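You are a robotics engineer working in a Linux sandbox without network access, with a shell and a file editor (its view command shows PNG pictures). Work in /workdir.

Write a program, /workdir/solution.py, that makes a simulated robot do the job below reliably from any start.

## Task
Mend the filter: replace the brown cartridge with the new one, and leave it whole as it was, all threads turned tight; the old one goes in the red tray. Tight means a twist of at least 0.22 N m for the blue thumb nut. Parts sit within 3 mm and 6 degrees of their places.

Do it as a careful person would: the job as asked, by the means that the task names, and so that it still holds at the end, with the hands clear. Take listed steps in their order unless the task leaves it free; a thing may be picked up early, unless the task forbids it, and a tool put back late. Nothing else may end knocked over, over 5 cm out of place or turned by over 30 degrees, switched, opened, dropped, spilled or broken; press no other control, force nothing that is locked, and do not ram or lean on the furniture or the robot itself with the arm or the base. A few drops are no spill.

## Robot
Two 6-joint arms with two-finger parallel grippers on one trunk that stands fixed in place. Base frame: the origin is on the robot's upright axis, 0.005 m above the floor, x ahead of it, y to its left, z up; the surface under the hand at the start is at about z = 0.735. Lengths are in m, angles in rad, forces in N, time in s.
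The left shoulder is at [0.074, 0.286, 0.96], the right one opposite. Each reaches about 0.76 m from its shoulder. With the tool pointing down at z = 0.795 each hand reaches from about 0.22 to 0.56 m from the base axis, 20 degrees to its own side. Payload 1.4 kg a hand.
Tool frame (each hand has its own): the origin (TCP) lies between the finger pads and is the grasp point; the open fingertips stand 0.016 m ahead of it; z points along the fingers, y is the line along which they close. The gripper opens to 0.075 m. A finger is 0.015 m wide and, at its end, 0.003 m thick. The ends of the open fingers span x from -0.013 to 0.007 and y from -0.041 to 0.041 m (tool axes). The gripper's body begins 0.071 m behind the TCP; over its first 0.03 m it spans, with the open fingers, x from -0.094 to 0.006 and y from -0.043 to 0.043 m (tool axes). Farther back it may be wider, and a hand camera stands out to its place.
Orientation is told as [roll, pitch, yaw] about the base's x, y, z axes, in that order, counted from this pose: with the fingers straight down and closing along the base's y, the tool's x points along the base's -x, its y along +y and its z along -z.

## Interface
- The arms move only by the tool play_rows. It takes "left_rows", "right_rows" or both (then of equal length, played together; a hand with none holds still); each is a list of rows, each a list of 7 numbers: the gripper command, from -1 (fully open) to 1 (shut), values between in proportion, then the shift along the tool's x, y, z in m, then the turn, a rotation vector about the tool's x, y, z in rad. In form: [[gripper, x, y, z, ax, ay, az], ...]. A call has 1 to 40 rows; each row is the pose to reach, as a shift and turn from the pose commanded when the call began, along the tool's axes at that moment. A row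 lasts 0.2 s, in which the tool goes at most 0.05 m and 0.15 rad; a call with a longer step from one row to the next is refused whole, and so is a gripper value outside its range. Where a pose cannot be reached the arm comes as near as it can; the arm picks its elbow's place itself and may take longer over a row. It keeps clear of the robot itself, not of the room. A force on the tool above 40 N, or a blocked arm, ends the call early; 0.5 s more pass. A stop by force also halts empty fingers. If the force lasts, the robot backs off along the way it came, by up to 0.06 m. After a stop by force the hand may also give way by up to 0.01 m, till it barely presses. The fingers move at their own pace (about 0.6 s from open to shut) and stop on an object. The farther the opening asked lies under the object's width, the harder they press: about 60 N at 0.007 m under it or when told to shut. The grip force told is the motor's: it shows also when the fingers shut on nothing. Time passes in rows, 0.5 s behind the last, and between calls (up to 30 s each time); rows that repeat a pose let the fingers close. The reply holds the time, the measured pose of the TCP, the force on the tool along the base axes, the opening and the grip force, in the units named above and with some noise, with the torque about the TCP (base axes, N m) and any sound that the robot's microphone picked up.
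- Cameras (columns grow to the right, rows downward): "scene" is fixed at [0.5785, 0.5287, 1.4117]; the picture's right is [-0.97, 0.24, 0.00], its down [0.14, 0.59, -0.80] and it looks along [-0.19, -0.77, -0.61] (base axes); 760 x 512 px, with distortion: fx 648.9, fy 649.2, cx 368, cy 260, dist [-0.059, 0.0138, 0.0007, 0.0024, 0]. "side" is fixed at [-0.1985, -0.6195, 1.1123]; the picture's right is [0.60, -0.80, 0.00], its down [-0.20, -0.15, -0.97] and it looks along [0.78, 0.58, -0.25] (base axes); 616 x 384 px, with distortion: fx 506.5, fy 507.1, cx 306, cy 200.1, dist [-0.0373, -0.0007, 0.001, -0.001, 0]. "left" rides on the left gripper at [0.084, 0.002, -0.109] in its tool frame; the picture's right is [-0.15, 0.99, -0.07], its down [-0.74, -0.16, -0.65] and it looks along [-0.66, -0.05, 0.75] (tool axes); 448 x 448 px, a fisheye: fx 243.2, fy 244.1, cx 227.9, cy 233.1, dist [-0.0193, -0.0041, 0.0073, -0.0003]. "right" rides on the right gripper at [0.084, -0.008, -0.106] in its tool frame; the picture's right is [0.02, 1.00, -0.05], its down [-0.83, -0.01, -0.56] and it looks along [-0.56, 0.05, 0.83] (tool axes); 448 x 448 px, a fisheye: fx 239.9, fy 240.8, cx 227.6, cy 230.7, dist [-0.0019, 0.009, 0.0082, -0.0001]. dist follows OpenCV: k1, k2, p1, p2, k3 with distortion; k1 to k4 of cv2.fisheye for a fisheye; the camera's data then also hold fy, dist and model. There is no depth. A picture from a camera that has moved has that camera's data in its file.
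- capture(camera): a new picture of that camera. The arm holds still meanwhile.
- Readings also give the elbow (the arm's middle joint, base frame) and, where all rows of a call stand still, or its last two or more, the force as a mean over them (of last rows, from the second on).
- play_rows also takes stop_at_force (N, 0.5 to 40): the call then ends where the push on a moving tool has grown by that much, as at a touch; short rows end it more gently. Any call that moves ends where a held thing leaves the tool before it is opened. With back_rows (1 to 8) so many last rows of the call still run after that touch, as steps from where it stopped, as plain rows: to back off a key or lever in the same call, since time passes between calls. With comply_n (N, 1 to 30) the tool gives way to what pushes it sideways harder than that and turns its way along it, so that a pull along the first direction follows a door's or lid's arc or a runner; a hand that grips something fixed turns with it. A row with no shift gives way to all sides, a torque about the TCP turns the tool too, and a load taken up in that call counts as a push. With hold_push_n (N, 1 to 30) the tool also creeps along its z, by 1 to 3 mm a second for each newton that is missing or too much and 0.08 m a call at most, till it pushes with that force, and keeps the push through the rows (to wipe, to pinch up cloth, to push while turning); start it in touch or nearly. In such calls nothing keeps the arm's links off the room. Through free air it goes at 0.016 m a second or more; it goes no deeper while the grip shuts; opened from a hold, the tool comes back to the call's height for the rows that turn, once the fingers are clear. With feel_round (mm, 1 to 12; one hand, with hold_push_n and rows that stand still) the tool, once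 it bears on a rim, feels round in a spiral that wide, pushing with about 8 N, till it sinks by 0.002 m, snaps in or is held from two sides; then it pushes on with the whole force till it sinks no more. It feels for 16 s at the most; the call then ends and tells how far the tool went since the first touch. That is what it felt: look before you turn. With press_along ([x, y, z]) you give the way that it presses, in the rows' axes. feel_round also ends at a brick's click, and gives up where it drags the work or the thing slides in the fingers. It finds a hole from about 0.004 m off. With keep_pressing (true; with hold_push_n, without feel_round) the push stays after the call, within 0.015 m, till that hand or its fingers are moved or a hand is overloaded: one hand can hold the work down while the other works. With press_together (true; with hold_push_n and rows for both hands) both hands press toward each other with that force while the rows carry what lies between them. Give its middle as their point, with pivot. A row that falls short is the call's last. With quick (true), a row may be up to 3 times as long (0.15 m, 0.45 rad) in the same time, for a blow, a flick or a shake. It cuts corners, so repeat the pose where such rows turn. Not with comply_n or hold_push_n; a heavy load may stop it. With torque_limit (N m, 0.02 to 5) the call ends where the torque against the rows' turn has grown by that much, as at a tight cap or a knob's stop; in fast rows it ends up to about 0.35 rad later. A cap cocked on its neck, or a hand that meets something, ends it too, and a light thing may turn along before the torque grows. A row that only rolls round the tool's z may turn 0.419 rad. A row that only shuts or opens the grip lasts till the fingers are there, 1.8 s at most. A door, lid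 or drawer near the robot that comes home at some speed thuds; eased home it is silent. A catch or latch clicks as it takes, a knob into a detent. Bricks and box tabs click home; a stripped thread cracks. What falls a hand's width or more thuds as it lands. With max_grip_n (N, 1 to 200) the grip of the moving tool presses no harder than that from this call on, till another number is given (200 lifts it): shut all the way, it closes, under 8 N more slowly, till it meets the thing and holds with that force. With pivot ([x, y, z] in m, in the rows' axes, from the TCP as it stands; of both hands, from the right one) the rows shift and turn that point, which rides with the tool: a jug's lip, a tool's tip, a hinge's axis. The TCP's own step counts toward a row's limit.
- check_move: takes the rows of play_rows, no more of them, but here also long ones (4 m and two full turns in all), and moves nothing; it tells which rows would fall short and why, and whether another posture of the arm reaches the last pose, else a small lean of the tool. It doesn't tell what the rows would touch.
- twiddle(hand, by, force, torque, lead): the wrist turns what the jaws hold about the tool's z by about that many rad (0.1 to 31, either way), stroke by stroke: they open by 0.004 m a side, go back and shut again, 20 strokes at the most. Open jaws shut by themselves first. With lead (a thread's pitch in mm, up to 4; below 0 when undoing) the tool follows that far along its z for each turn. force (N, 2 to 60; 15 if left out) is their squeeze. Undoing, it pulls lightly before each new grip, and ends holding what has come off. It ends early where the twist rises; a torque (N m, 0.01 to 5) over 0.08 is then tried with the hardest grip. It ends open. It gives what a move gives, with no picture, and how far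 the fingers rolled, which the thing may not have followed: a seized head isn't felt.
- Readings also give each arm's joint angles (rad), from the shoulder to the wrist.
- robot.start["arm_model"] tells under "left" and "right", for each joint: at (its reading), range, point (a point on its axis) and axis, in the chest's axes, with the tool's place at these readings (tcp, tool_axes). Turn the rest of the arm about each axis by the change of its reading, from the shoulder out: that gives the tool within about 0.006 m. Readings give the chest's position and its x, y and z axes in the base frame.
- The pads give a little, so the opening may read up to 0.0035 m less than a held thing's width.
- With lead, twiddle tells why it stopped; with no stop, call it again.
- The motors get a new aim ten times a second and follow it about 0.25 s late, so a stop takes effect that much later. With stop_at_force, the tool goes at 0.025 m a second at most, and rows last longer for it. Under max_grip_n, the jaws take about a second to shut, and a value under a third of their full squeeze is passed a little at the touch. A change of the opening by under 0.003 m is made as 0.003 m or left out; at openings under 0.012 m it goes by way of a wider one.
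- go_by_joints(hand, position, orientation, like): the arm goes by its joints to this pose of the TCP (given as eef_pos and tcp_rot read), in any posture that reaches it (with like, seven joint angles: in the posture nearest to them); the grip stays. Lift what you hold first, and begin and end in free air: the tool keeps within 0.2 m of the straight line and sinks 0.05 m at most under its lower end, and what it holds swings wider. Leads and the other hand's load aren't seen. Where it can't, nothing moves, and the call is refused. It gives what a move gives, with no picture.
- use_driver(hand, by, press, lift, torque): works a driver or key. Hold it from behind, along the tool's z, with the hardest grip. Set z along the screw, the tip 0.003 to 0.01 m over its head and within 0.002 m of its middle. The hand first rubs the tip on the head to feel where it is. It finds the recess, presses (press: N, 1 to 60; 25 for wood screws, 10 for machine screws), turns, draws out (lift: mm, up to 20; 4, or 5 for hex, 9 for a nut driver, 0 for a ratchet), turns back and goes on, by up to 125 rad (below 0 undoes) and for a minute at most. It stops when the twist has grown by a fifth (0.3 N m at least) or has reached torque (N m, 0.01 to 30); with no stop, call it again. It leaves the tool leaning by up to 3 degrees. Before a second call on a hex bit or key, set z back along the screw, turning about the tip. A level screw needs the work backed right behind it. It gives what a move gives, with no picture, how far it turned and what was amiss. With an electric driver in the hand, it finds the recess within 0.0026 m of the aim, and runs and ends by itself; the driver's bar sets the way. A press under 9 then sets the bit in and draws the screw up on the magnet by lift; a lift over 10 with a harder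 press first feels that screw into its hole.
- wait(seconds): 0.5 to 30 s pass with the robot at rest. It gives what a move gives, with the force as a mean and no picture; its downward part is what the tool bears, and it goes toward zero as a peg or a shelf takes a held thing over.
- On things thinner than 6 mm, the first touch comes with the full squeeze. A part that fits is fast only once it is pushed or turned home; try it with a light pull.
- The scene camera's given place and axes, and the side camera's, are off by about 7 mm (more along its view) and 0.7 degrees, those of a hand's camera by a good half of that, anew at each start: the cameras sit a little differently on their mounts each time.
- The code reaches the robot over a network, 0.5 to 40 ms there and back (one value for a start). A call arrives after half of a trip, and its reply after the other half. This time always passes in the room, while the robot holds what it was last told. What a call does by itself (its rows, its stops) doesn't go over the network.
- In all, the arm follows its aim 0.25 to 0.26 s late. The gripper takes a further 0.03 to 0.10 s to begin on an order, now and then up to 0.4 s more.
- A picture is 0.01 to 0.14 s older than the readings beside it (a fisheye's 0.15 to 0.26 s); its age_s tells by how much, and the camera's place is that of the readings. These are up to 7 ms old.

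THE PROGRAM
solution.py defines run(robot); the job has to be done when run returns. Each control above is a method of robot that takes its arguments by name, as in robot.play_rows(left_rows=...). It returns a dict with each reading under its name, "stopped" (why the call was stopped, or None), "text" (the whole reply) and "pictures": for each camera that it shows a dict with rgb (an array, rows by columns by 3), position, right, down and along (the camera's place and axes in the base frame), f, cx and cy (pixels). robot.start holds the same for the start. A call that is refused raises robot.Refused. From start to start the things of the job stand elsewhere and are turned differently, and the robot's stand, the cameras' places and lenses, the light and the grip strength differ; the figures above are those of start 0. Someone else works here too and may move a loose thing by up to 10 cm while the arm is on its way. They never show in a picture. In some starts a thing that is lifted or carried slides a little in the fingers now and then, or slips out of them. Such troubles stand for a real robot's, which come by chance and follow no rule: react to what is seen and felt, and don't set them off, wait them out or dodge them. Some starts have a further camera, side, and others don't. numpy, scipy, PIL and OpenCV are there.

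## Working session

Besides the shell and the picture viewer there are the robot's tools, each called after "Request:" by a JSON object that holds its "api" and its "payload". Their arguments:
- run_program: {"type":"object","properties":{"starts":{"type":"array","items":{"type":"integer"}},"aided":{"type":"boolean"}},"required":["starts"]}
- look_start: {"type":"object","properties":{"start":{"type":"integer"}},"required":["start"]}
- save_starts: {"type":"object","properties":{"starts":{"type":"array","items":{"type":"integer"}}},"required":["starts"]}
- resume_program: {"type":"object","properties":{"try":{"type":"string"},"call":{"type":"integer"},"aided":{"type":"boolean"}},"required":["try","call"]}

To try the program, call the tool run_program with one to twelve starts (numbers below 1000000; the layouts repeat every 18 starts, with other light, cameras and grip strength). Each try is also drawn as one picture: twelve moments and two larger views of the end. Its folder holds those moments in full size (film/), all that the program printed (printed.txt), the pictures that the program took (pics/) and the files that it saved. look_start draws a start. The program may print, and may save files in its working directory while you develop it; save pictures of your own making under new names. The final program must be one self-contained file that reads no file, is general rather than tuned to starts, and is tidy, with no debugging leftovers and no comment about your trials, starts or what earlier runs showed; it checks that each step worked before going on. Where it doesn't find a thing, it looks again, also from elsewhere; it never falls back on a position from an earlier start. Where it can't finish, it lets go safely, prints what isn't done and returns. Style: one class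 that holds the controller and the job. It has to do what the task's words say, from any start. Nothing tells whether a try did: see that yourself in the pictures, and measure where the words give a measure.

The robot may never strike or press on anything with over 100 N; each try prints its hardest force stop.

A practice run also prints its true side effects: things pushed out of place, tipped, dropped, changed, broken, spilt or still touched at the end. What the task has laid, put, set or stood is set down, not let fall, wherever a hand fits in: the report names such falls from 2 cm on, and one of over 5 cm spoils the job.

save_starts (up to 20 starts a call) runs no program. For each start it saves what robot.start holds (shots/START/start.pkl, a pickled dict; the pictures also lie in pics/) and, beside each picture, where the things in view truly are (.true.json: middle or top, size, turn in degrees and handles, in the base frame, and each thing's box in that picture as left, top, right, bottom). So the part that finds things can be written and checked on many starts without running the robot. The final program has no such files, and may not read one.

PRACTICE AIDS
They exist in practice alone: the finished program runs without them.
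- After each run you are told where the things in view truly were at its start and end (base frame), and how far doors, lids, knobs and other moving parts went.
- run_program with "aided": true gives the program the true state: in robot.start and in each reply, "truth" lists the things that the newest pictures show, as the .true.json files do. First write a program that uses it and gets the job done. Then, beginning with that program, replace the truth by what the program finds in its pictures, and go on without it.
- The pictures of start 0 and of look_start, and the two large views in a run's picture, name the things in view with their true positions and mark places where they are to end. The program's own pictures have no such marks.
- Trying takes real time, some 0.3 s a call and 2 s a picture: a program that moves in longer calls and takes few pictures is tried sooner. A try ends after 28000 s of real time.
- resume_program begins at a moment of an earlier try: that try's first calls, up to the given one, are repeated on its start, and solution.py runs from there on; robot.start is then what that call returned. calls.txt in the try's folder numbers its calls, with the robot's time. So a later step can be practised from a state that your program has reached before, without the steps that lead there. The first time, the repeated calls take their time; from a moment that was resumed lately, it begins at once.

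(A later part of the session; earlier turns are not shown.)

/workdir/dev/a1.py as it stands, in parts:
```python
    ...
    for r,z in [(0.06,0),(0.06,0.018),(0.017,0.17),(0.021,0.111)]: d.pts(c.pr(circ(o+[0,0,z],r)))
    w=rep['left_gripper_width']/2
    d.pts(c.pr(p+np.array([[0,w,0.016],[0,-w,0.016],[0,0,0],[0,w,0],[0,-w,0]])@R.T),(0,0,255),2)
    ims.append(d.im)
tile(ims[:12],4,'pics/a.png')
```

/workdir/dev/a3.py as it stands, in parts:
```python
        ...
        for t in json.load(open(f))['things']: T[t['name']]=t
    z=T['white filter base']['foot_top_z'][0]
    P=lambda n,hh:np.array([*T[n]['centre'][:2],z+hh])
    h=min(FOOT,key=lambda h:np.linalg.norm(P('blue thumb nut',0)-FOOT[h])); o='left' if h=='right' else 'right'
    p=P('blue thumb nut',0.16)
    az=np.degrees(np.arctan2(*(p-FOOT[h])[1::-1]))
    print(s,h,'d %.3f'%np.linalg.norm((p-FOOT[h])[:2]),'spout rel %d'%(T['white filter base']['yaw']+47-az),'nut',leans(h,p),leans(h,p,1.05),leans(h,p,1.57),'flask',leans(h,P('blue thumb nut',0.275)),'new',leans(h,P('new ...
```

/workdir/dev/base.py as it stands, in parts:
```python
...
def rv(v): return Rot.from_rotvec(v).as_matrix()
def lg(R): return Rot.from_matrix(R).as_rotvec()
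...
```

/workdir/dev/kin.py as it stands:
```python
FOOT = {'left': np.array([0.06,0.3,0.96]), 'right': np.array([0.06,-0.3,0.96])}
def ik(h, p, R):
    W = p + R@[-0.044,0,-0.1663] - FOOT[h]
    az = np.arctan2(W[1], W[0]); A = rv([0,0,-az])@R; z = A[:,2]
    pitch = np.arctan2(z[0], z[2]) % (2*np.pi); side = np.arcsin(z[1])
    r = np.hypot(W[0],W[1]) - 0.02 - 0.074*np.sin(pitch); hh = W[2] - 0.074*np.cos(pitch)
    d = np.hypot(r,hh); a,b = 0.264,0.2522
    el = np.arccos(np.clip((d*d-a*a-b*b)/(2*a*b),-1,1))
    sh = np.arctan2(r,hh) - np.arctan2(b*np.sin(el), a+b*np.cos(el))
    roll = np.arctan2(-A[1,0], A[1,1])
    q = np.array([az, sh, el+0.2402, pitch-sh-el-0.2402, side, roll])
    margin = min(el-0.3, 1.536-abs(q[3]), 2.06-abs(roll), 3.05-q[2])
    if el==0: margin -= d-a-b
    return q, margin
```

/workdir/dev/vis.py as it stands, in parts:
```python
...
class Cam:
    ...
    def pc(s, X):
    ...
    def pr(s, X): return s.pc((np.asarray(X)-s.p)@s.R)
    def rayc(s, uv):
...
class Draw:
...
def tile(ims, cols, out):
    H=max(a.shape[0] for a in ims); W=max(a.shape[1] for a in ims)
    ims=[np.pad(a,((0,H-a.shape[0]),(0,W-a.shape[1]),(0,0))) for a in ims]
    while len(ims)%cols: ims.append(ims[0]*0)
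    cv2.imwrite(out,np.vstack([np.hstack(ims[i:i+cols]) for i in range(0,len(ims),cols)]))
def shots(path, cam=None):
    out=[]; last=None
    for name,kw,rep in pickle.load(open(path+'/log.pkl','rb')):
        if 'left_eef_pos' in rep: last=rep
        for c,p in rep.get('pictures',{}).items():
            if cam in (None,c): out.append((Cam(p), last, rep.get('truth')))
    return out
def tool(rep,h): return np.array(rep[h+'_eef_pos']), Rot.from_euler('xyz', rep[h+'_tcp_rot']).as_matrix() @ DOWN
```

```bash
cd /workdir && cat > dev/fit.py <<'EOF'
from vis import *
WHITE,BLUE,ORANGE,BROWN,BLACK,CLEAR,STEEL=range(7)
TINT=np.array([[-0.6,0,1.3],[-1,0,0.7],[1,-1.2,0],[0.3,-0.8,-0.4],[-0.5,-0.3,-0.2],[-0.7,-0.3,1.6],[0,0,0]])
def solids(D,name,z=0,turn=0):
    if name=='base': S=[(WHITE,0,0,D['bR'],0,D['bR'],D['bh']),(WHITE,0,0,D['bR'],D['bh'],0.056,0.026)]
    if name in('new','old'): S=[(WHITE if name=='new' else BROWN,0,0,D['cR'],0,D['cR'],0.084),(WHITE if name=='new' else BROWN,0,0,D['cR'],0.084,D['cR']-0.001,0.085),(BLACK,0,0,D['cr'],0.085,D['cr'],0.0851)]
    if name=='plate': S=[(ORANGE,0,0,D['pR'],D['p0'],D['pR'],D['ph']),(ORANGE,0,0,D['pr'],D['ph'],D['pr'],0.0155)]
    if name=='washer': S=[(BLACK,0,0,D['wR'],D['w0'],D['wR'],0.01-D['w0'])]
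    if name=='flask': S=[(CLEAR,0,0,D['fR'],0,D['fR'],D['fh']),(CLEAR,0,0,D['fR'],D['fh'],D['fr'],0.108)]
    if name=='nut':
        S=[(BLUE,0,0,D['nr'],0,D['nr'],D['n0']),(BLUE,0,0,D['nR'],D['n0'],D['nR'],D['n1'])]
        S+=[(BLUE,D['nc']*np.cos(a),D['nc']*np.sin(a),D['nl'],D['n0'],D['nl'],D['n1']) for a in turn+np.arange(6)*np.pi/3]
    S=np.array(S,float); S[:,[4,6]]+=z
    return S
def cast(S,o,d):
    _,cx,cy,r0,z0,r1,z1=S.T
    dx,dy,dz=(d[:,i,None] for i in range(3)); dz=np.where(np.abs(dz)<1e-9,1e-9,dz)
    ta,tb=(z0-o[2])/dz,(z1-o[2])/dz; ta,tb=np.minimum(ta,tb),np.maximum(ta,tb)
    k=(r1-r0)/(z1-z0); r=r0+k*(o[2]-z0); x,y=o[0]-cx,o[1]-cy
    A=dx*dx+dy*dy-(k*dz)**2; B=x*dx+y*dy-r*k*dz; C=x*x+y*y-r*r
    disc=B*B-A*C; t=(-B-np.sqrt(np.maximum(disc,0)))/A
    return np.where((A*ta+2*B)*ta+C<=0,ta,np.where((disc>0)&(t>=ta)&(t<=tb),t,np.inf))
def rawpts(S,o,cnt):
    P=[];T=[];K=[]
    for i,(_,cx,cy,r0,z0,r1,z1) in enumerate(S):
        n,m=cnt[i]; a=np.arange(n)*2*np.pi/n
        for r,z in((r0,z0),(r1,z1)):
            P.append(np.c_[cx+r*np.cos(a),cy+r*np.sin(a),z+0*a]); T.append(np.c_[-np.sin(a),np.cos(a),0*a])
        c=np.arccos(np.clip((r0+(r1-r0)/(z1-z0)*(o[2]-z0))/np.hypot(o[0]-cx,o[1]-cy),-1,1))
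        for b in np.arctan2(o[1]-cy,o[0]-cx)+np.array([c,-c]):
            A=np.array([cx+r0*np.cos(b),cy+r0*np.sin(b),z0]); B=np.array([cx+r1*np.cos(b),cy+r1*np.sin(b),z1])
            P.append(A+(np.arange(m)[:,None]+.5)/max(m,1)*(B-A)); T.append(np.tile(B-A,(m,1)))
        K+=[i]*(2*n+2*m)
    return np.vstack(P),np.vstack(T),np.array(K)
def outline(S,o,f):
    px=np.linalg.norm(o-np.c_[S[:,1:3],S[:,6]],axis=1)/f
    cnt=[(int(np.clip(2*np.pi*s[3]/p/2,10,90)),int((s[6]-s[4])/p/4)) for s,p in zip(S,px)]
    P,T,K=rawpts(S,o,cnt)
    v=P-o; N=np.cross(v,T); N*=(np.linalg.norm(v,axis=1)/f/np.linalg.norm(N,axis=1))[:,None]
    a,b=cast(S,o,v+0.15*N),cast(S,o,v-0.15*N); i=np.arange(len(P))
    ha,hb=np.isfinite(a[i,K]),np.isfinite(b[i,K])
    lab=lambda t:np.where(np.isfinite(t.min(1)),S[t.argmin(1),0],-1)
    la,lb=lab(a),lab(b); own=S[K,0]
    keep=np.where(ha,~hb&(la==own)&(lb!=own),hb&(lb==own)&(la!=own))
    N[ha]*=-1
    return P[keep],N[keep],own[keep].astype(int),(cnt,keep)
def samp(img,uv):
    u=uv.reshape(uv.shape[0],-1,2).astype(np.float32)
    return cv2.remap(img,u[...,0],u[...,1],cv2.INTER_LINEAR,borderMode=cv2.BORDER_REPLICATE).reshape(uv.shape[:-1]+img.shape[2:])
def edges(img,uv,n,w,L):
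    s=np.arange(-L-1,L+1.01,0.25)
    prof=samp(img,uv[:,None]+s[None,:,None]*n[:,None])
    g=prof[:,:-8]-prof[:,8:]; s=s[4:-4]
    r=np.einsum('ijk,ik->ij',g,w)
    if L<=2: r=np.sqrt(np.maximum(r,0)*np.abs(g).sum(2)/2)
    j=np.clip((r*(1-0.3*(s/L)**2 if L>2 else 1)).argmax(1),0,len(s)-1); i=np.arange(len(uv)); top=r[i,j]
    wt=np.maximum(r-0.6*top[:,None],0)*(np.abs(s-s[j][:,None])<1.6)+1e-9
    return (wt*s).sum(1)/wt.sum(1), np.where((j>0)&(j<len(s)-1),top,0)
D0=dict(bR=0.064,bh=0.018,cR=0.021,cr=0.009,pR=0.021,p0=0.0005,ph=0.004,pr=0.0105,wR=0.0135,w0=0.0005,fR=0.028,fh=0.102,fr=0.023,nr=0.009,nR=0.0125,n0=0.011,n1=0.025,nc=0.0125,nl=0.0045)
def handmask(c,rep,h,grow=4):
    p,R=tool(rep,h); w=rep[h+'_gripper_width']/2; m=np.zeros(c.rgb.shape[:2],np.uint8)
    hulls=[[(x,s*(w+y),z) for x,y,z in [(0.004,0,0.016),(0.004,0.004,0.016),(-0.006,0,0.016),(0.005,0,-0.06),(0.005,0.028,-0.06),(-0.09,0,-0.06),(-0.09,0.028,-0.06),(0.005,0.022,-0.035)]] for s in(1,-1)]
    hulls.append([(x,y,z) for x in(0.006,-0.094) for y in(-.06,.06) for z in(-0.058,-0.1)])
    for H in hulls: cv2.fillConvexPoly(m,cv2.convexHull(c.pr(p+np.array(H)@R.T).astype(np.int32)),1)
    m[380:]=1; m|=(c.rgb.max(2)<8)
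    m[:2]=m[-2:]=1; m[:,:2]=m[:,-2:]=1
    return cv2.dilate(m,cv2.getStructuringElement(cv2.MORPH_ELLIPSE,(2*grow+1,)*2)).astype(np.float32)
def unit(v): return v/np.linalg.norm(v,axis=-1,keepdims=True)
def stack(D,turn): return np.vstack([solids(D,'base'),solids(D,'old',0.026)[:2],solids(D,'plate',0.111),solids(D,'washer',0.134),solids(D,'nut',D['nz'],turn)])
EOF
cat > dev/a4.py <<'EOF'
from fit import *
import glob
runs=sorted(glob.glob('runs/008_*'))
V=[];G=[]
for ri,r in enumerate(runs):
    log=pickle.load(open(r+'/log.pkl','rb')); T={t['name']:t for t in log[0][2]['truth']}
    h='right' if r.endswith('start0') else 'left'; z=T['white filter base']['foot_top_z'][0]
    n=T['blue thumb nut']
    G.append(dict(o=np.array([*n['centre'][:2],z]),c=np.array([*T['new cartridge']['centre'][:2],z]),turn=np.radians(n['yaw']),nz=0.144+((n['yaw']-T['white filter base']['yaw'])%360)/360*0.001+(0.001 if r.endswith('start5') else 0)))
    for c,rep,_ in shots(r,h)[3:]:
        V.append(dict(c=c,rep=rep,h=h,ri=ri,p0=c.p.copy(),R0=c.R.copy(),m=handmask(c,rep,h,8),img=cv2.GaussianBlur(c.rgb.astype(np.float32),(0,0),0.6)))
D=dict(D0)
def scene(v,D,g): return [(stack({**D,'nz':g['nz']},g['turn']),g['o']),(solids(D,'new'),g['c'])]
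def model(v):
    c=v['c'];P=[];N=[];L=[];v['sel']=[];ok=[];ob=[]
    for k,(S,o) in enumerate(scene(v,D,G[v['ri']])):
        p,n,l,sel=outline(S,c.p-o,c.f[0]); v['sel'].append(sel)
        o0=G[v['ri']]['o']
        hid=np.isfinite(cast(np.array([[0,0,0,0.031,0.026,0.031,0.134],[0,0,0,0.02,0.134,0.02,0.17]]),c.p-o0,p+o-c.p).min(1))&((l==WHITE)|(k==1))
        P.append(p+o);N.append(n);L.append(l);ok.append(~hid&(l!=BROWN));ob.append(l*0+k)
    P=np.vstack(P);N=np.vstack(N);L=np.concatenate(L);uv=c.pr(P);n=unit(c.pr(P+N)-uv)
    v['ob']=np.concatenate(ob)
    return P,uv,n,L,np.concatenate(ok)&(samp(v['m'],uv)<0.1)
def jac(c,P,n):
    X=(P-c.p)@c.R; u=c.pc(X); J=[]
    for e in np.eye(3): J.append(((c.pc(X-1e-5*e)-u)*n).sum(1)/1e-5)
    for e in np.eye(3): J.append(((c.pc(X-1e-5*np.cross(e,X))-u)*n).sum(1)/1e-5)
    return np.array(J).T
def upd(c,x): c.p=c.p+c.R@x[:3]; c.R=c.R@rv(x[3:])
W0=np.diag([1/0.02**2]*3+[1/0.08**2]*3)
def prior(v): c=v['c']; return np.r_[c.R.T@(v['p0']-c.p),lg(c.R.T@v['R0'])]
def wts(d,s,ok,L): return ok*np.clip(s/20,0,1)**2/(1+(d/(0.25*L))**2)**2/0.3**2/(L/2)**2
for v in V:
    c=v['c']
    for rr in (30,):
        P,uv,n,L,ok=model(v); ok&=v['ob']==0
        if ok.sum()<20: v['bad']=1; break
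        g=np.mgrid[-rr:rr+1,-rr:rr+1].reshape(2,-1).T
        q=uv[ok][:,None]+g; 
        r=np.einsum('ijk,ik->ij',samp(v['img'],q-2*n[ok][:,None])-samp(v['img'],q+2*n[ok][:,None]),TINT[L[ok]])
        sh=g[np.clip(r,-10,50).sum(0).argmax()]; m=uv[ok].mean(0)
        c.R=c.R@rv(np.cross(c.rayc(m+sh),c.rayc(m)))
    if v.get('bad'): continue
    for Lp in(10,10,6,6,4,4,2,2,2):
        P,uv,n,L,ok=model(v); d,s=edges(v['img'],uv,n,TINT[L],Lp); J=jac(c,P,n); x=np.zeros(6)
        for it in range(4):
            w=wts(d-J@x,s,ok,Lp); x=np.linalg.solve(J.T@(J*w[:,None])+W0,J.T@(w*d)+W0@prior(v))
        upd(c,x)
    good=ok&(np.abs(d)<1)&(s>8)
    if good.sum()<0.6*ok.sum() or good.sum()<60: v['bad']=1
V=[v for v in V if not v.get('bad')]; print(len(V))
keys=['bR','bh','cR','cr','pR','wR','nr','nR','n0','n1','nc','nl']
for rnd in range(6):
    nk=len(keys); NN=nk+3*len(G); H=np.eye(NN)/0.003**2; b=np.zeros(NN); back=[]; R=[]
    for i in range(len(G)): H[nk+3*i+2,nk+3*i+2]=1/0.02**2; H[nk+3*i,nk+3*i]=H[nk+3*i+1,nk+3*i+1]=1/0.0003**2
    for v in V:
        c=v['c']; g=G[v['ri']]; P,uv,n,L,ok=model(v); d,s=edges(v['img'],uv,n,TINT[L],2); J=jac(c,P,n); w=wts(d,s,ok,2)
        def pts(D,g): return (c.pr(np.vstack([rawpts(S,c.p-o,sel[0])[0][sel[1]]+o for (S,o),sel in zip(scene(v,D,g),v['sel'])]))*n).sum(1)
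        u=pts(D,g); K=np.zeros((len(d),NN))
        for i,k in enumerate(keys): K[:,i]=(pts({**D,k:D[k]+1e-5},g)-u)/1e-5
        for i in range(2): K[:,nk+3*v['ri']+i]=(pts(D,{**g,'c':g['c']+1e-5*np.eye(3)[i]})-u)/1e-5
        K[:,nk+3*v['ri']+2]=(pts(D,{**g,'turn':g['turn']+1e-4})-u)/1e-4
        A=np.linalg.inv(J.T@(J*w[:,None])+W0); Bm=J.T@(K*w[:,None]); e=J.T@(w*d)+W0@prior(v)
        H+=K.T@(K*w[:,None])-Bm.T@A@Bm; b+=K.T@(w*d)-Bm.T@A@e; back.append((A,Bm,e)); R.append(np.c_[L,d][ok&(s>8)]); v['cov']=A
    y=np.linalg.solve(H,b)
    for v,(A,Bm,e) in zip(V,back): upd(v['c'],A@(e-Bm@y))
    for i,k in enumerate(keys): D[k]+=y[i]
    for i,g in enumerate(G): g['c'][:2]+=y[nk+3*i:nk+3*i+2]; g['turn']+=y[nk+3*i+2]
    R=np.vstack(R); print({k:round(float(D[k])*1000,2) for k in keys},[round(float(np.median(np.abs(R[R[:,0]==l,1]))),2) for l in(WHITE,BLUE,ORANGE,BLACK)])
pickle.dump(([dict(ri=v['ri'],h=v['h'],rep={k:x for k,x in v['rep'].items() if k!='pictures'},p0=v['p0'],R0=v['R0'],p=v['c'].p,R=v['c'].R,cov=v['cov']) for v in V],G),open('dev/poses.pkl','wb'))
ims=[]
for v in V[2::14][:12]:
    P,uv,n,L,ok=model(v); m=np.clip(uv[v['ob']==0].mean(0).astype(int),80,368); d=Draw(v['c'].rgb,(m[0]-80,m[1]-80,m[0]+80,m[1]+80),3); d.pts(uv[ok]); ims.append(d.im)
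tile(ims,4,'pics/a.png')
EOF
time python3 dev/a4.py
```

```text
141
{'bR': 64.41, 'bh': 17.46, 'cR': 21.21, 'cr': 9.16, 'pR': 21.2, 'wR': 13.71, 'nr': 8.7, 'nR': 12.47, 'n0': 11.33, 'n1': 25.23, 'nc': 12.28, 'nl': 4.61} [0.14, 0.48, 0.25, 0.16]
{'bR': 64.68, 'bh': 17.14, 'cR': 21.34, 'cr': 9.23, 'pR': 21.33, 'wR': 13.82, 'nr': 8.51, 'nR': 12.47, 'n0': 11.89, 'n1': 25.36, 'nc': 12.18, 'nl': 4.7} [0.13, 0.37, 0.25, 0.13]
{'bR': 64.85, 'bh': 16.93, 'cR': 21.42, 'cr': 9.27, 'pR': 21.43, 'wR': 13.88, 'nr': 8.38, 'nR': 12.5, 'n0': 12.55, 'n1': 25.44, 'nc': 12.13, 'nl': 4.76} [0.12, 0.32, 0.26, 0.13]
{'bR': 64.97, 'bh': 16.79, 'cR': 21.48, 'cr': 9.29, 'pR': 21.49, 'wR': 13.92, 'nr': 8.29, 'nR': 12.5, 'n0': 13.15, 'n1': 25.48, 'nc': 12.12, 'nl': 4.8} [0.12, 0.29, 0.26, 0.13]
{'bR': 65.05, 'bh': 16.69, 'cR': 21.51, 'cr': 9.31, 'pR': 21.53, 'wR': 13.95, 'nr': 8.23, 'nR': 12.51, 'n0': 13.57, 'n1': 25.5, 'nc': 12.12, 'nl': 4.83} [0.12, 0.26, 0.26, 0.13]
{'bR': 65.1, 'bh': 16.62, 'cR': 21.53, 'cr': 9.32, 'pR': 21.56, 'wR': 13.96, 'nr': 8.18, 'nR': 12.5, 'n0': 13.8, 'n1': 25.52, 'nc': 12.12, 'nl': 4.85} [0.11, 0.22, 0.27, 0.13]
real	0m45.379s
user	0m44.937s
sys	0m1.469s
```

View /workdir/pics/a.png

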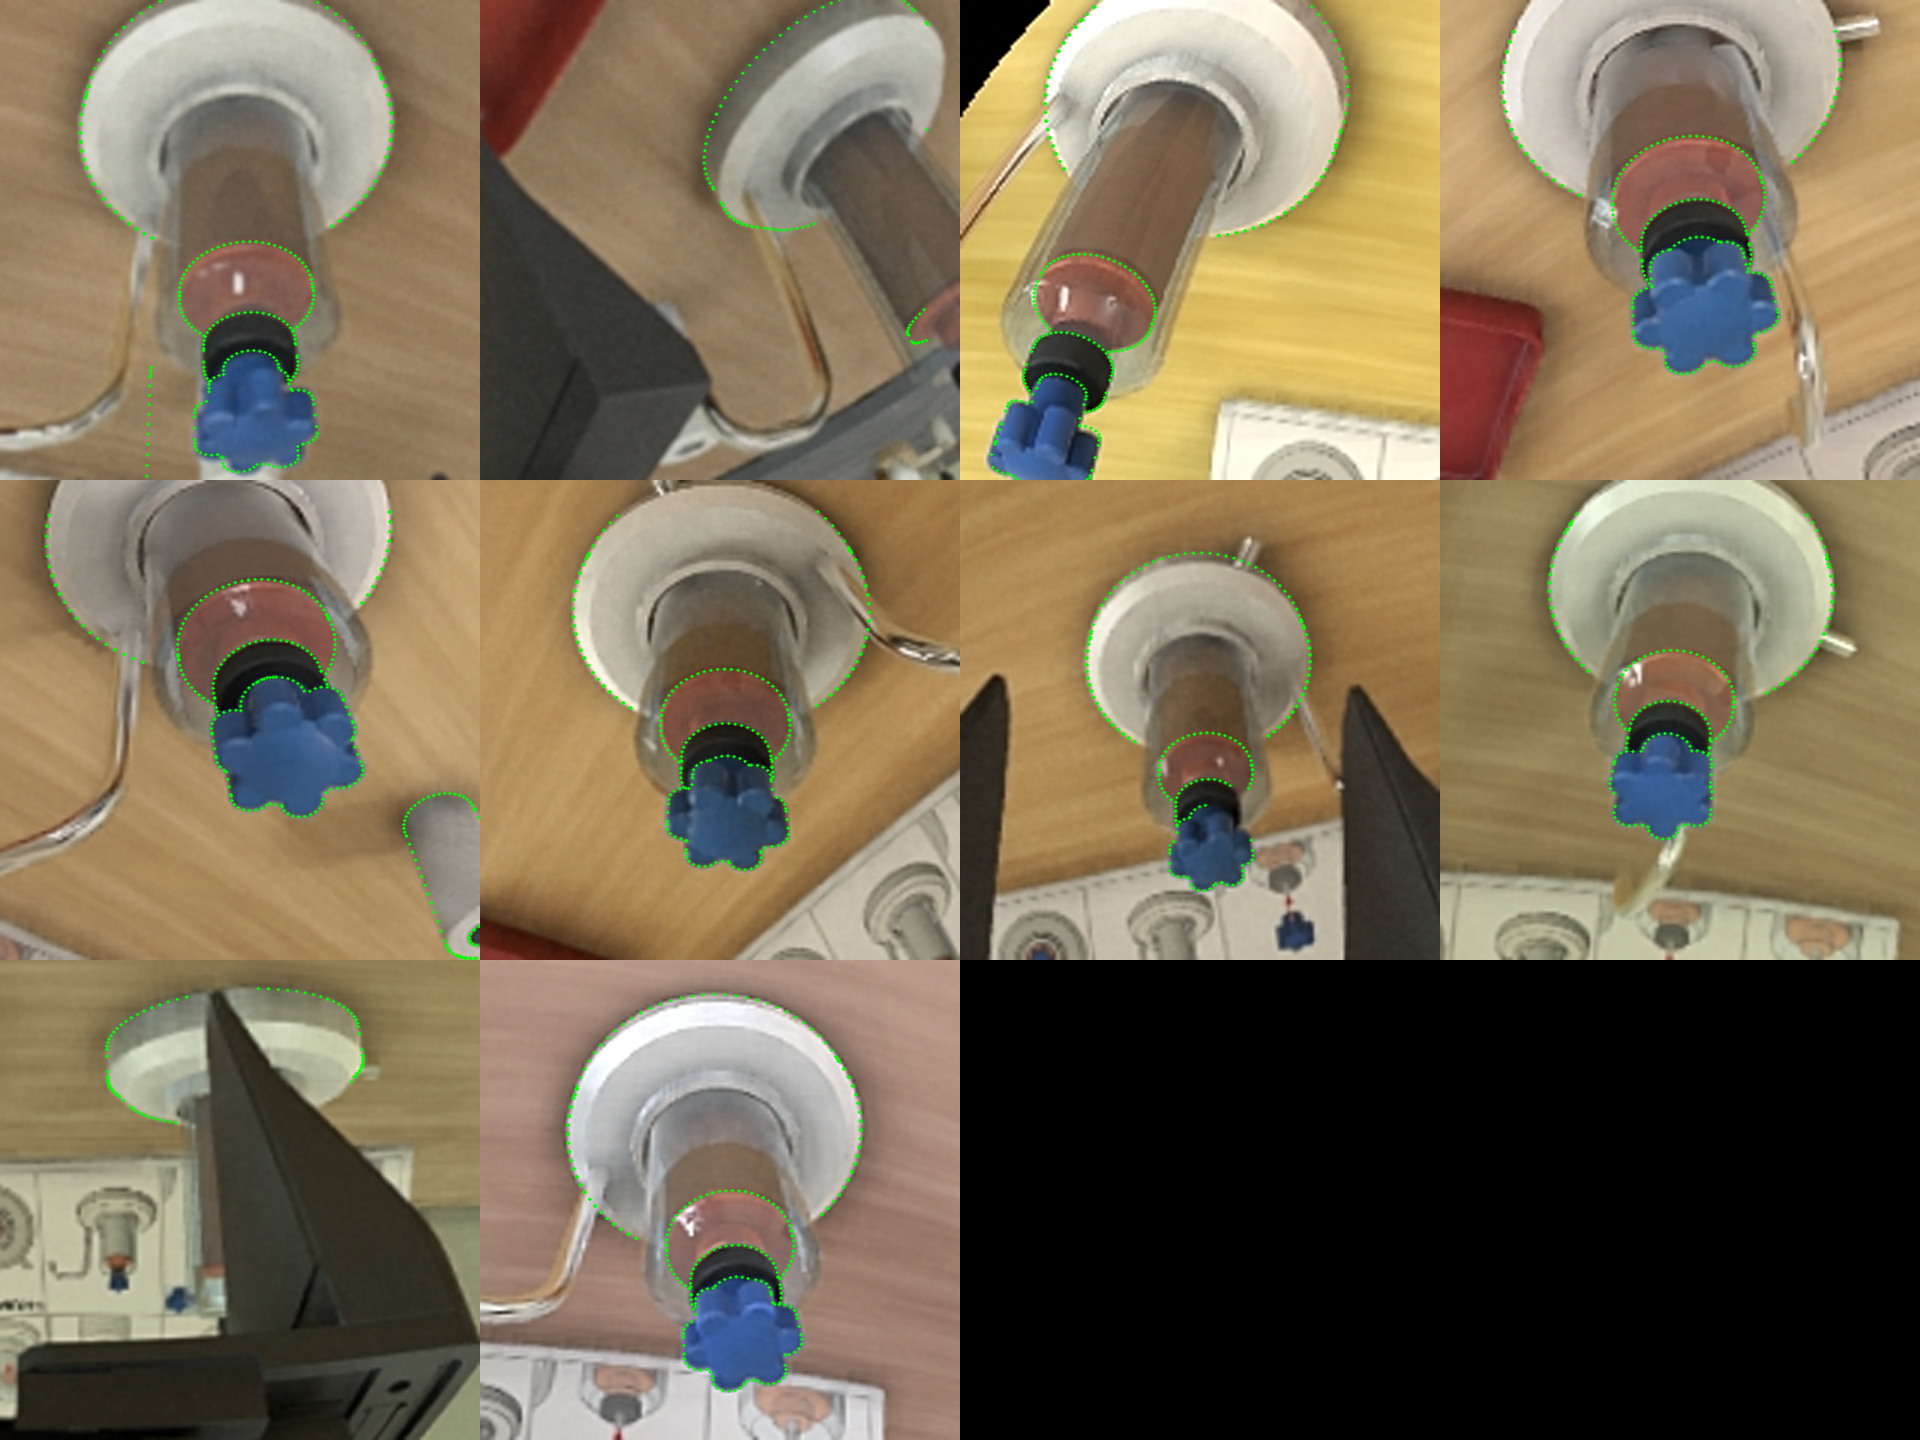

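```bash
cd /workdir && sed -i "s/^D0=.*/D0=dict(bR=0.0651,bh=0.0165,cR=0.0215,cr=0.0093,pR=0.0215,p0=0.0005,ph=0.004,pr=0.011,wR=0.014,w0=0.0005,fR=0.0285,fh=0.102,fr=0.023,nr=0.008,nR=0.0125,n0=0.0142,n1=0.0255,nc=0.0121,nl=0.0049)/" dev/fit.py && sed -i "s/^keys=.*/keys=['bR','bh','cR','cr','pR','p0','ph','w0','wR','nr','nR','n0','n1','nc','nl']/; s/for rnd in range(6)/for rnd in range(8)/" dev/a4.py && python3 dev/a4.py | tail -2
cat > dev/a5.py <<'EOF'
from fit import *
exec(open('dev/kin.py').read())
V,G=pickle.load(open('dev/poses.pkl','rb'))
def joints(h,p,R):
    q,_=ik(h,p,R); Z=rv([0,0,q[0]]); y=Z[:,1]; d=lambda a:Z@[np.sin(a),0,np.cos(a)]
    P1=FOOT[h]+Z@[0.02,0,0]; P2=P1+0.264*d(q[1]); P3=P2+0.2522*d(q[1]+q[2]-0.2402); pit=q[1:4].sum(); W=P3+0.074*d(pit)
    return q,np.array([FOOT[h],P1,P2,P3,W,W]),np.array([[0,0,1],y,y,y,d(pit-np.pi/2),R[:,2]])
def torq(P,A,R):
    com=[(1,1.2,(P[1]+P[2])/2),(2,1.0,(P[2]+P[3])/2),(3,0.45,P[4]+0.03*A[4]),(4,0.4,P[4]+0.03*R[:,2]),(5,0.7,P[4]+0.08*R[:,2]+0.008*R[:,0])]
    return np.array([sum(np.cross(c-P[j],[0,0,-9.81*m])@A[j] for k,m,c in com if k>=j) for j in range(6)])
if __name__=='__main__':
  for ri in range(len(G)):
    VV=[v for v in V if v['ri']==ri]; print('run',ri,len(VV))
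    rows=[]
    for v in VV:
        p,R=tool(v['rep'],v['h']); q,P,A=joints(v['h'],p,R); tau=torq(P,A,R)
        dR=v['R']@v['R0'].T; e=np.r_[v['p']-v['p0'],lg(dR)]
        if ri in(0,3): print(np.round((v['p']+dR@(p-v['p0'])-p)*1000,1),np.round(np.degrees(e[3:]),2),q.round(2),tau.round(1))
        J=np.vstack([np.cross(A,v['p0']-P).T,A.T]); Bd=np.kron(np.eye(2),R); Bc=np.kron(np.eye(2),v['R'])
        C=Bc@v['cov']@Bc.T*2+np.diag([0.0003**2]*3+[0.001**2]*3)
        rows.append((J,tau,Bd,e,np.linalg.inv(np.linalg.cholesky(C)),q,p-v['p0']))
    for name in('off','off+sag'):
        F=[np.hstack([J,Bd,np.eye(6)[:,:3]]+([(J*tau)[:,1:]] if name!='off' else [])) for J,tau,Bd,*_ in rows]
        sg=np.r_[[0.03]*6,[0.003]*3,[0.006]*3,[0.0005]*3,[0.005,0.005,0.03,0.03,0.03]][:F[0].shape[1]]
        A=np.vstack([r[4]@f for r,f in zip(rows,F)]+[np.diag(1/sg)]); b=np.concatenate([r[4]@r[3] for r in rows]+[0*sg])
        x=np.linalg.lstsq(A,b,rcond=None)[0]; res=np.array([r[3]-f@x for r,f in zip(rows,F)])
        tcp=res[:,:3]+np.cross(res[:,3:],[r[6] for r in rows])
        print(name,'chi %.2f'%np.sqrt(np.mean((A@x-b)**2)),'res mm',(np.median(abs(tcp),0)*1480).round(2),'deg',np.degrees(np.median(abs(res[:,3:]),0)*1.48).round(2),'off',np.degrees(x[:6]).round(2),'cam',(x[6:9]*1000).round(1),np.degrees(x[9:12]).round(2),'sag',np.degrees(x[15:]).round(2))
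EOF
python3 dev/a5.py
```

```text
{'bR': 65.36, 'bh': 15.94, 'cR': 21.59, 'cr': 9.29, 'pR': 21.85, 'p0': 0.46, 'ph': 2.64, 'w0': 0.49, 'wR': 14.05, 'nr': 8.17, 'nR': 12.42, 'n0': 14.0, 'n1': 25.46, 'nc': 12.16, 'nl': 4.9} [0.12, 0.18, 0.21, 0.14]
{'bR': 65.38, 'bh': 15.92, 'cR': 21.6, 'cr': 9.3, 'pR': 21.86, 'p0': 0.46, 'ph': 2.62, 'w0': 0.49, 'wR': 14.06, 'nr': 8.17, 'nR': 12.42, 'n0': 14.0, 'n1': 25.47, 'nc': 12.17, 'nl': 4.9} [0.12, 0.18, 0.21, 0.14]
run 0 22
[-12.4 -10.   15.9] [ 1.16  0.4  -5.77] [ 0.5  -0.09  1.76  1.28  0.02  0.1 ] [ 0.   4.7  5.4  0.4 -0.   0. ]
[-10.3   7.1   9.3] [ 3.84 -2.29 -3.35] [ 0.69  0.61  1.15  1.17 -0.53 -1.19] [ 0.  10.2  5.5  0.5  0.3 -0. ]
[-15.8   2.9   8.5] [ 2.83 -0.43 -6.31] [ 0.69  0.58  1.2   1.01 -0.28 -0.59] [ 0.  10.2  5.8  0.7  0.1  0. ]
[-18.   -4.4   9.6] [ 2.87  1.77 -4.59] [0.6  0.38 1.48 0.72 0.02 0.02] [ 0.   9.1  6.1  1.  -0.  -0. ]
[-16.    4.2   9.8] [ 2.66  0.49 -3.6 ] [ 0.58  0.74  0.92  1.1  -0.14 -0.36] [ 0.  11.2  5.8  0.7  0.1 -0. ]
[-14.7   2.9  10.8] [ 2.26  0.31 -5.34] [ 0.57  0.8   0.69  1.32 -0.09 -0.23] [ 0.  11.3  5.5  0.7  0.   0. ]
[-9.1  8.   9.1] [ 2.99 -1.47 -3.98] [ 0.63  0.77  0.79  1.36 -0.42 -1.07] [ 0.  11.1  5.4  0.5  0.2 -0. ]
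[-15.7   6.9   7.6] [ 4.21 -0.47 -3.4 ] [ 0.72  0.63  1.15  0.9  -0.45 -0.74] [ 0.  10.7  5.9  0.9  0.2 -0. ]
[-18.4  11.6   5.6] [ 3.8  -0.4   4.87] [ 0.63  0.63  1.11  0.93 -0.33 -0.54] [ 0.  10.7  5.9  0.9  0.2  0. ]
[12.4 -1.7 12.4] [ 1.2  -1.32  4.97] [ 0.45  0.53  1.18  1.33 -0.08 -0.66] [0.  9.4 5.3 0.3 0.  0. ]
[-14.9  -6.4  10.5] [ 3.4   1.93 -5.4 ] [ 0.46 -0.09  1.97  0.72  0.01  0.  ] [ 0.   5.3  6.1  1.  -0.  -0. ]
[-17.1  -4.4   7.1] [ 1.01  1.11 -4.67] [ 0.76  0.67  1.03  1.17  0.01 -0.01] [ 0.  10.7  5.6  0.6 -0.  -0. ]
[ -8.4 -19.3  10.7] [-0.1   3.69 -5.21] [ 0.1  -0.17  1.92  1.16  0.65  1.21] [ 0.   4.2  5.6  0.5 -0.4  0. ]
[-15.1 -18.2  12.5] [ 0.29  1.68 -5.56] [0.88 0.45 1.15 1.24 0.21 0.6 ] [ 0.   9.1  5.6  0.6 -0.1  0. ]
[-11.4 -19.5   8.2] [-2.71  2.73 -5.27] [0.78 0.51 1.16 1.26 0.53 1.18] [ 0.   9.5  5.5  0.5 -0.3  0. ]
[-0.3 -5.4  9.8] [3.01 1.36 6.59] [ 0.46  0.26  1.56  0.83 -0.05 -0.1 ] [ 0.   8.1  6.   0.9  0.  -0. ]
[-19.1  -2.4   8.3] [ 3.68  0.84 -4.41] [ 0.89  0.73  0.87  1.08 -0.28 -0.5 ] [ 0.  11.2  5.8  0.9  0.1 -0. ]
[-15.7  -0.4   8. ] [ 1.34  1.03 -6.35] [0.51 0.57 1.1  1.17 0.09 0.28] [ 0.  10.   5.6  0.6 -0.   0. ]
[10.5 -5.5 13.9] [ 0.98  0.06 -2.5 ] [0.08 0.65 1.61 0.79 0.05 0.6 ] [ 0.   9.8  4.8  0.2 -0.   0. ]
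[-5.4 -5.7 10.1] [ 4.64 -0.16 -4.05] [ 0.07 -0.01  2.65 -0.14 -0.04 -0.05] [ 0.   4.5  4.5  1.1  0.  -0. ]
[-9.3 -4.8 12.7] [ 1.99  1.48 -5.43] [0.13 0.59 1.72 0.48 0.18 0.44] [ 0.   9.7  5.2  0.7 -0.1  0. ]
[27.2 -7.6 12.3] [ 1.96 -0.04  1.13] [0.07 0.48 1.87 0.63 0.02 0.13] [ 0.   8.5  4.7  0.4 -0.  -0. ]
off chi 12.72 res mm [1.77 2.82 1.43] deg [0.18 0.31 1.6 ] off [ 1.63  0.83 -1.6   0.32 -0.53  6.32] cam [  4.3   2.2 -15.2] [-0.56  0.23  0.22] sag []
off+sag chi 12.06 res mm [1.68 3.09 1.37] deg [0.31 0.42 1.18] off [ 1.39 -0.42 -3.14  0.71 -0.7   6.25] cam [ 4.7  1.7 -6.6] [-0.75 -1.    0.22] sag [0.08 0.33 1.13 6.15 0.69]
run 1 26
off chi 3.50 res mm [1.17 1.88 1.29] deg [0.19 0.17 0.66] off [ 1.43  0.08 -0.15 -1.33 -1.18  0.26] cam [3.  2.6 3.8] [-0.18 -0.06 -0.08] sag []
off+sag chi 3.40 res mm [1.26 1.89 1.35] deg [0.17 0.15 0.68] off [ 1.42 -0.18 -0.05 -1.36 -1.18  0.29] cam [3.2 2.6 5.7] [-0.16 -0.34 -0.08] sag [ 0.02 -0.02  0.43  1.31  0.92]
run 2 24
off chi 4.44 res mm [2.54 1.83 2.  ] deg [0.42 0.35 1.16] off [-0.54  0.1  -0.49  0.56  2.08  1.35] cam [-3.1  1.6 -1. ] [-0.36  0.19 -0.04] sag []
off+sag chi 4.23 res mm [2.27 1.65 1.74] deg [0.42 0.41 1.06] off [-0.6   0.93 -0.73  0.66  2.08  1.26] cam [-2.3  1.8  1.8] [-0.38 -0.02 -0.05] sag [-0.09 -0.03  0.63  1.13  0.79]
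run 3 25
[1.4 2.4 7.1] [ 1.94 -0.08  0.79] [-0.2  -0.07  1.72  1.3  -0.01 -0.03] [ 0.   4.9  5.4  0.4  0.  -0. ]
[1.3 4.6 8.4] [ 1.65 -0.39  1.09] [-0.22  0.35  1.27  1.14  0.27  0.61] [ 0.   8.5  5.7  0.7 -0.1  0. ]
[ 1.3 -1.8  5.2] [1.5  0.29 1.35] [-0.22  0.26  1.67  0.67 -0.32 -0.5 ] [ 0.   8.1  6.   1.   0.2 -0. ]
[0.4 3.5 7.9] [ 1.75 -0.83  1.08] [-0.33  0.17  1.74  0.75  0.36  0.6 ] [ 0.   7.3  5.9  0.9 -0.2 -0. ]
[ 0.9 -0.9  7.2] [ 1.71 -0.02  1.04] [-0.17  0.24  1.48  1.11 -0.17 -0.51] [ 0.   7.6  5.7  0.6  0.1 -0. ]
[ 0.7 -1.1  6.4] [1.74 0.36 2.03] [-0.17  0.25  1.52  0.98 -0.34 -0.67] [ 0.   7.8  5.8  0.8  0.2 -0. ]
[0.9 2.8 7. ] [ 1.72 -0.76  1.21] [-0.36  0.2   1.75  0.7   0.32  0.55] [ 0.   7.6  5.9  0.9 -0.2  0. ]
[2.7 1.6 7.9] [ 2.06 -1.06  0.79] [-0.28  0.4   1.31  1.15  0.19  0.58] [ 0.   8.8  5.6  0.6 -0.1 -0. ]
[5.1 1.2 5.8] [ 2.05 -0.62  1.04] [-0.3   0.53  1.22  1.27  0.    0.05] [0.  9.5 5.4 0.3 0.  0. ]
[1.6 2.4 8.7] [ 1.86 -0.67  0.67] [-0.28  0.36  1.29  1.24  0.29  0.83] [ 0.   8.4  5.5  0.5 -0.1 -0. ]
[1.7 1.6 7.2] [ 1.89 -0.34  0.77] [-0.21  0.33  1.39  1.18  0.11  0.38] [ 0.   8.2  5.6  0.5 -0.  -0. ]
[-1.2  2.7  5.3] [0.85 0.55 0.33] [ 0.33  0.07  1.71  1.27 -0.03 -0.28] [0.  5.9 5.3 0.3 0.  0. ]
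[0.4 2.1 7. ] [ 1.65 -0.03  1.4 ] [-0.33  0.06  1.68  0.87  0.01  0.02] [ 0.   6.5  6.   1.  -0.   0. ]
[ 0.2 -2.6  6.1] [ 1.83 -0.29  0.62] [-0.28  0.19  1.67  1.14 -0.11 -0.79] [ 0.   6.9  5.4  0.3  0.  -0. ]
[1.  3.3 5.1] [ 0.82  0.12 -0.22] [ 0.25  0.4   1.33  1.37  0.   -0.13] [ 0.   8.4  5.2  0.2 -0.  -0. ]
[-1.4  2.8  4.8] [1.31 0.52 1.39] [ 0.   -0.19  2.05  0.86 -0.24 -0.48] [0.  4.4 5.9 0.8 0.1 0. ]
[0.4 5.4 8.2] [ 2.01 -0.56  0.77] [-0.16  0.41  1.25  1.28  0.28  0.94] [ 0.   8.7  5.5  0.5 -0.1  0. ]
[2.1 3.9 7.6] [ 1.95 -0.47  1.34] [-0.28  0.55  1.16  1.04  0.34  0.69] [ 0.  10.1  5.8  0.8 -0.2  0. ]
[ 8.6 -7.2  4.2] [ 2.3  -1.58  2.51] [-0.7   0.45  1.36  1.27 -0.   -0.22] [ 0.   8.8  5.3  0.2 -0.  -0. ]
[3.8 0.3 5.7] [ 1.99 -0.66  0.03] [-0.29  0.25  1.54  1.34  0.    0.09] [ 0.   7.2  5.2  0.1  0.  -0. ]
[3.1 2.5 2.3] [0.07 1.26 0.14] [ 0.52  0.39  2.01  0.51 -0.13 -0.49] [ 0.   7.8  4.7  0.5  0.1 -0. ]
[-2.1 -1.1  5.7] [1.28 1.62 1.45] [ 0.43  0.34  2.06  0.59 -0.08 -0.52] [ 0.   7.3  4.6  0.4  0.  -0. ]
[-1.6  0.5  1.8] [0.13 1.86 1.3 ] [ 0.6   0.42  2.04  0.25 -0.46 -0.79] [ 0.   8.2  4.8  0.8  0.2 -0. ]
[-0.3 -2.8  7.4] [0.54 3.2  1.02] [ 0.59  0.16  2.35  0.45 -0.52 -1.23] [ 0.   5.6  4.3  0.4  0.3 -0. ]
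[ 61.2 -20.    5.6] [ 1.58 -0.85 17.29] [-0.87  0.35  2.16  0.05  0.33  0.45] [ 0.   7.7  4.9  1.  -0.2 -0. ]
off chi 3.71 res mm [1.42 1.84 1.37] deg [0.2  0.38 0.31] off [-0.44  0.43 -0.88  1.14  2.47 -0.8 ] cam [-5.3  0.6 -3.7] [ 0.38 -0.38 -0.1 ] sag []
off+sag chi 3.49 res mm [1.42 1.8  1.22] deg [0.23 0.26 0.31] off [-0.4   1.01  0.15  1.22  2.31 -0.73] cam [-4.5  0.2 -2.4] [ 0.24 -0.42 -0.09] sag [-0.06 -0.28  0.49  0.07 -0.12]
run 4 24
off chi 4.75 res mm [1.72 2.66 0.98] deg [0.24 0.45 0.71] off [ 0.36 -0.5   0.99 -3.85 -1.06 -0.77] cam [  3.    1.6 -11.8] [-0.13 -0.18 -0.11] sag []
off+sag chi 4.61 res mm [1.81 2.49 1.  ] deg [0.24 0.42 0.77] off [ 0.38 -0.58  1.34 -3.55 -1.   -0.79] cam [  2.5   1.5 -10.4] [-0.06 -0.54 -0.12] sag [ 0.01 -0.07  0.04  1.86  0.2 ]
run 5 24
off chi 4.08 res mm [1.61 2.91 1.06] deg [0.19 0.36 0.92] off [-0.75  0.09  0.01 -0.49  3.26  0.41] cam [ 0.5  2.3 -6.5] [-0.04 -0.16 -0.09] sag []
off+sag chi 3.95 res mm [1.72 2.95 1.  ] deg [0.22 0.31 0.94] off [-0.76  0.17 -0.   -0.3   3.29  0.38] cam [ 0.8  2.4 -4.3] [-0.03 -0.47 -0.1 ] sag [-0.01 -0.03  0.34  1.64 -0.13]
```

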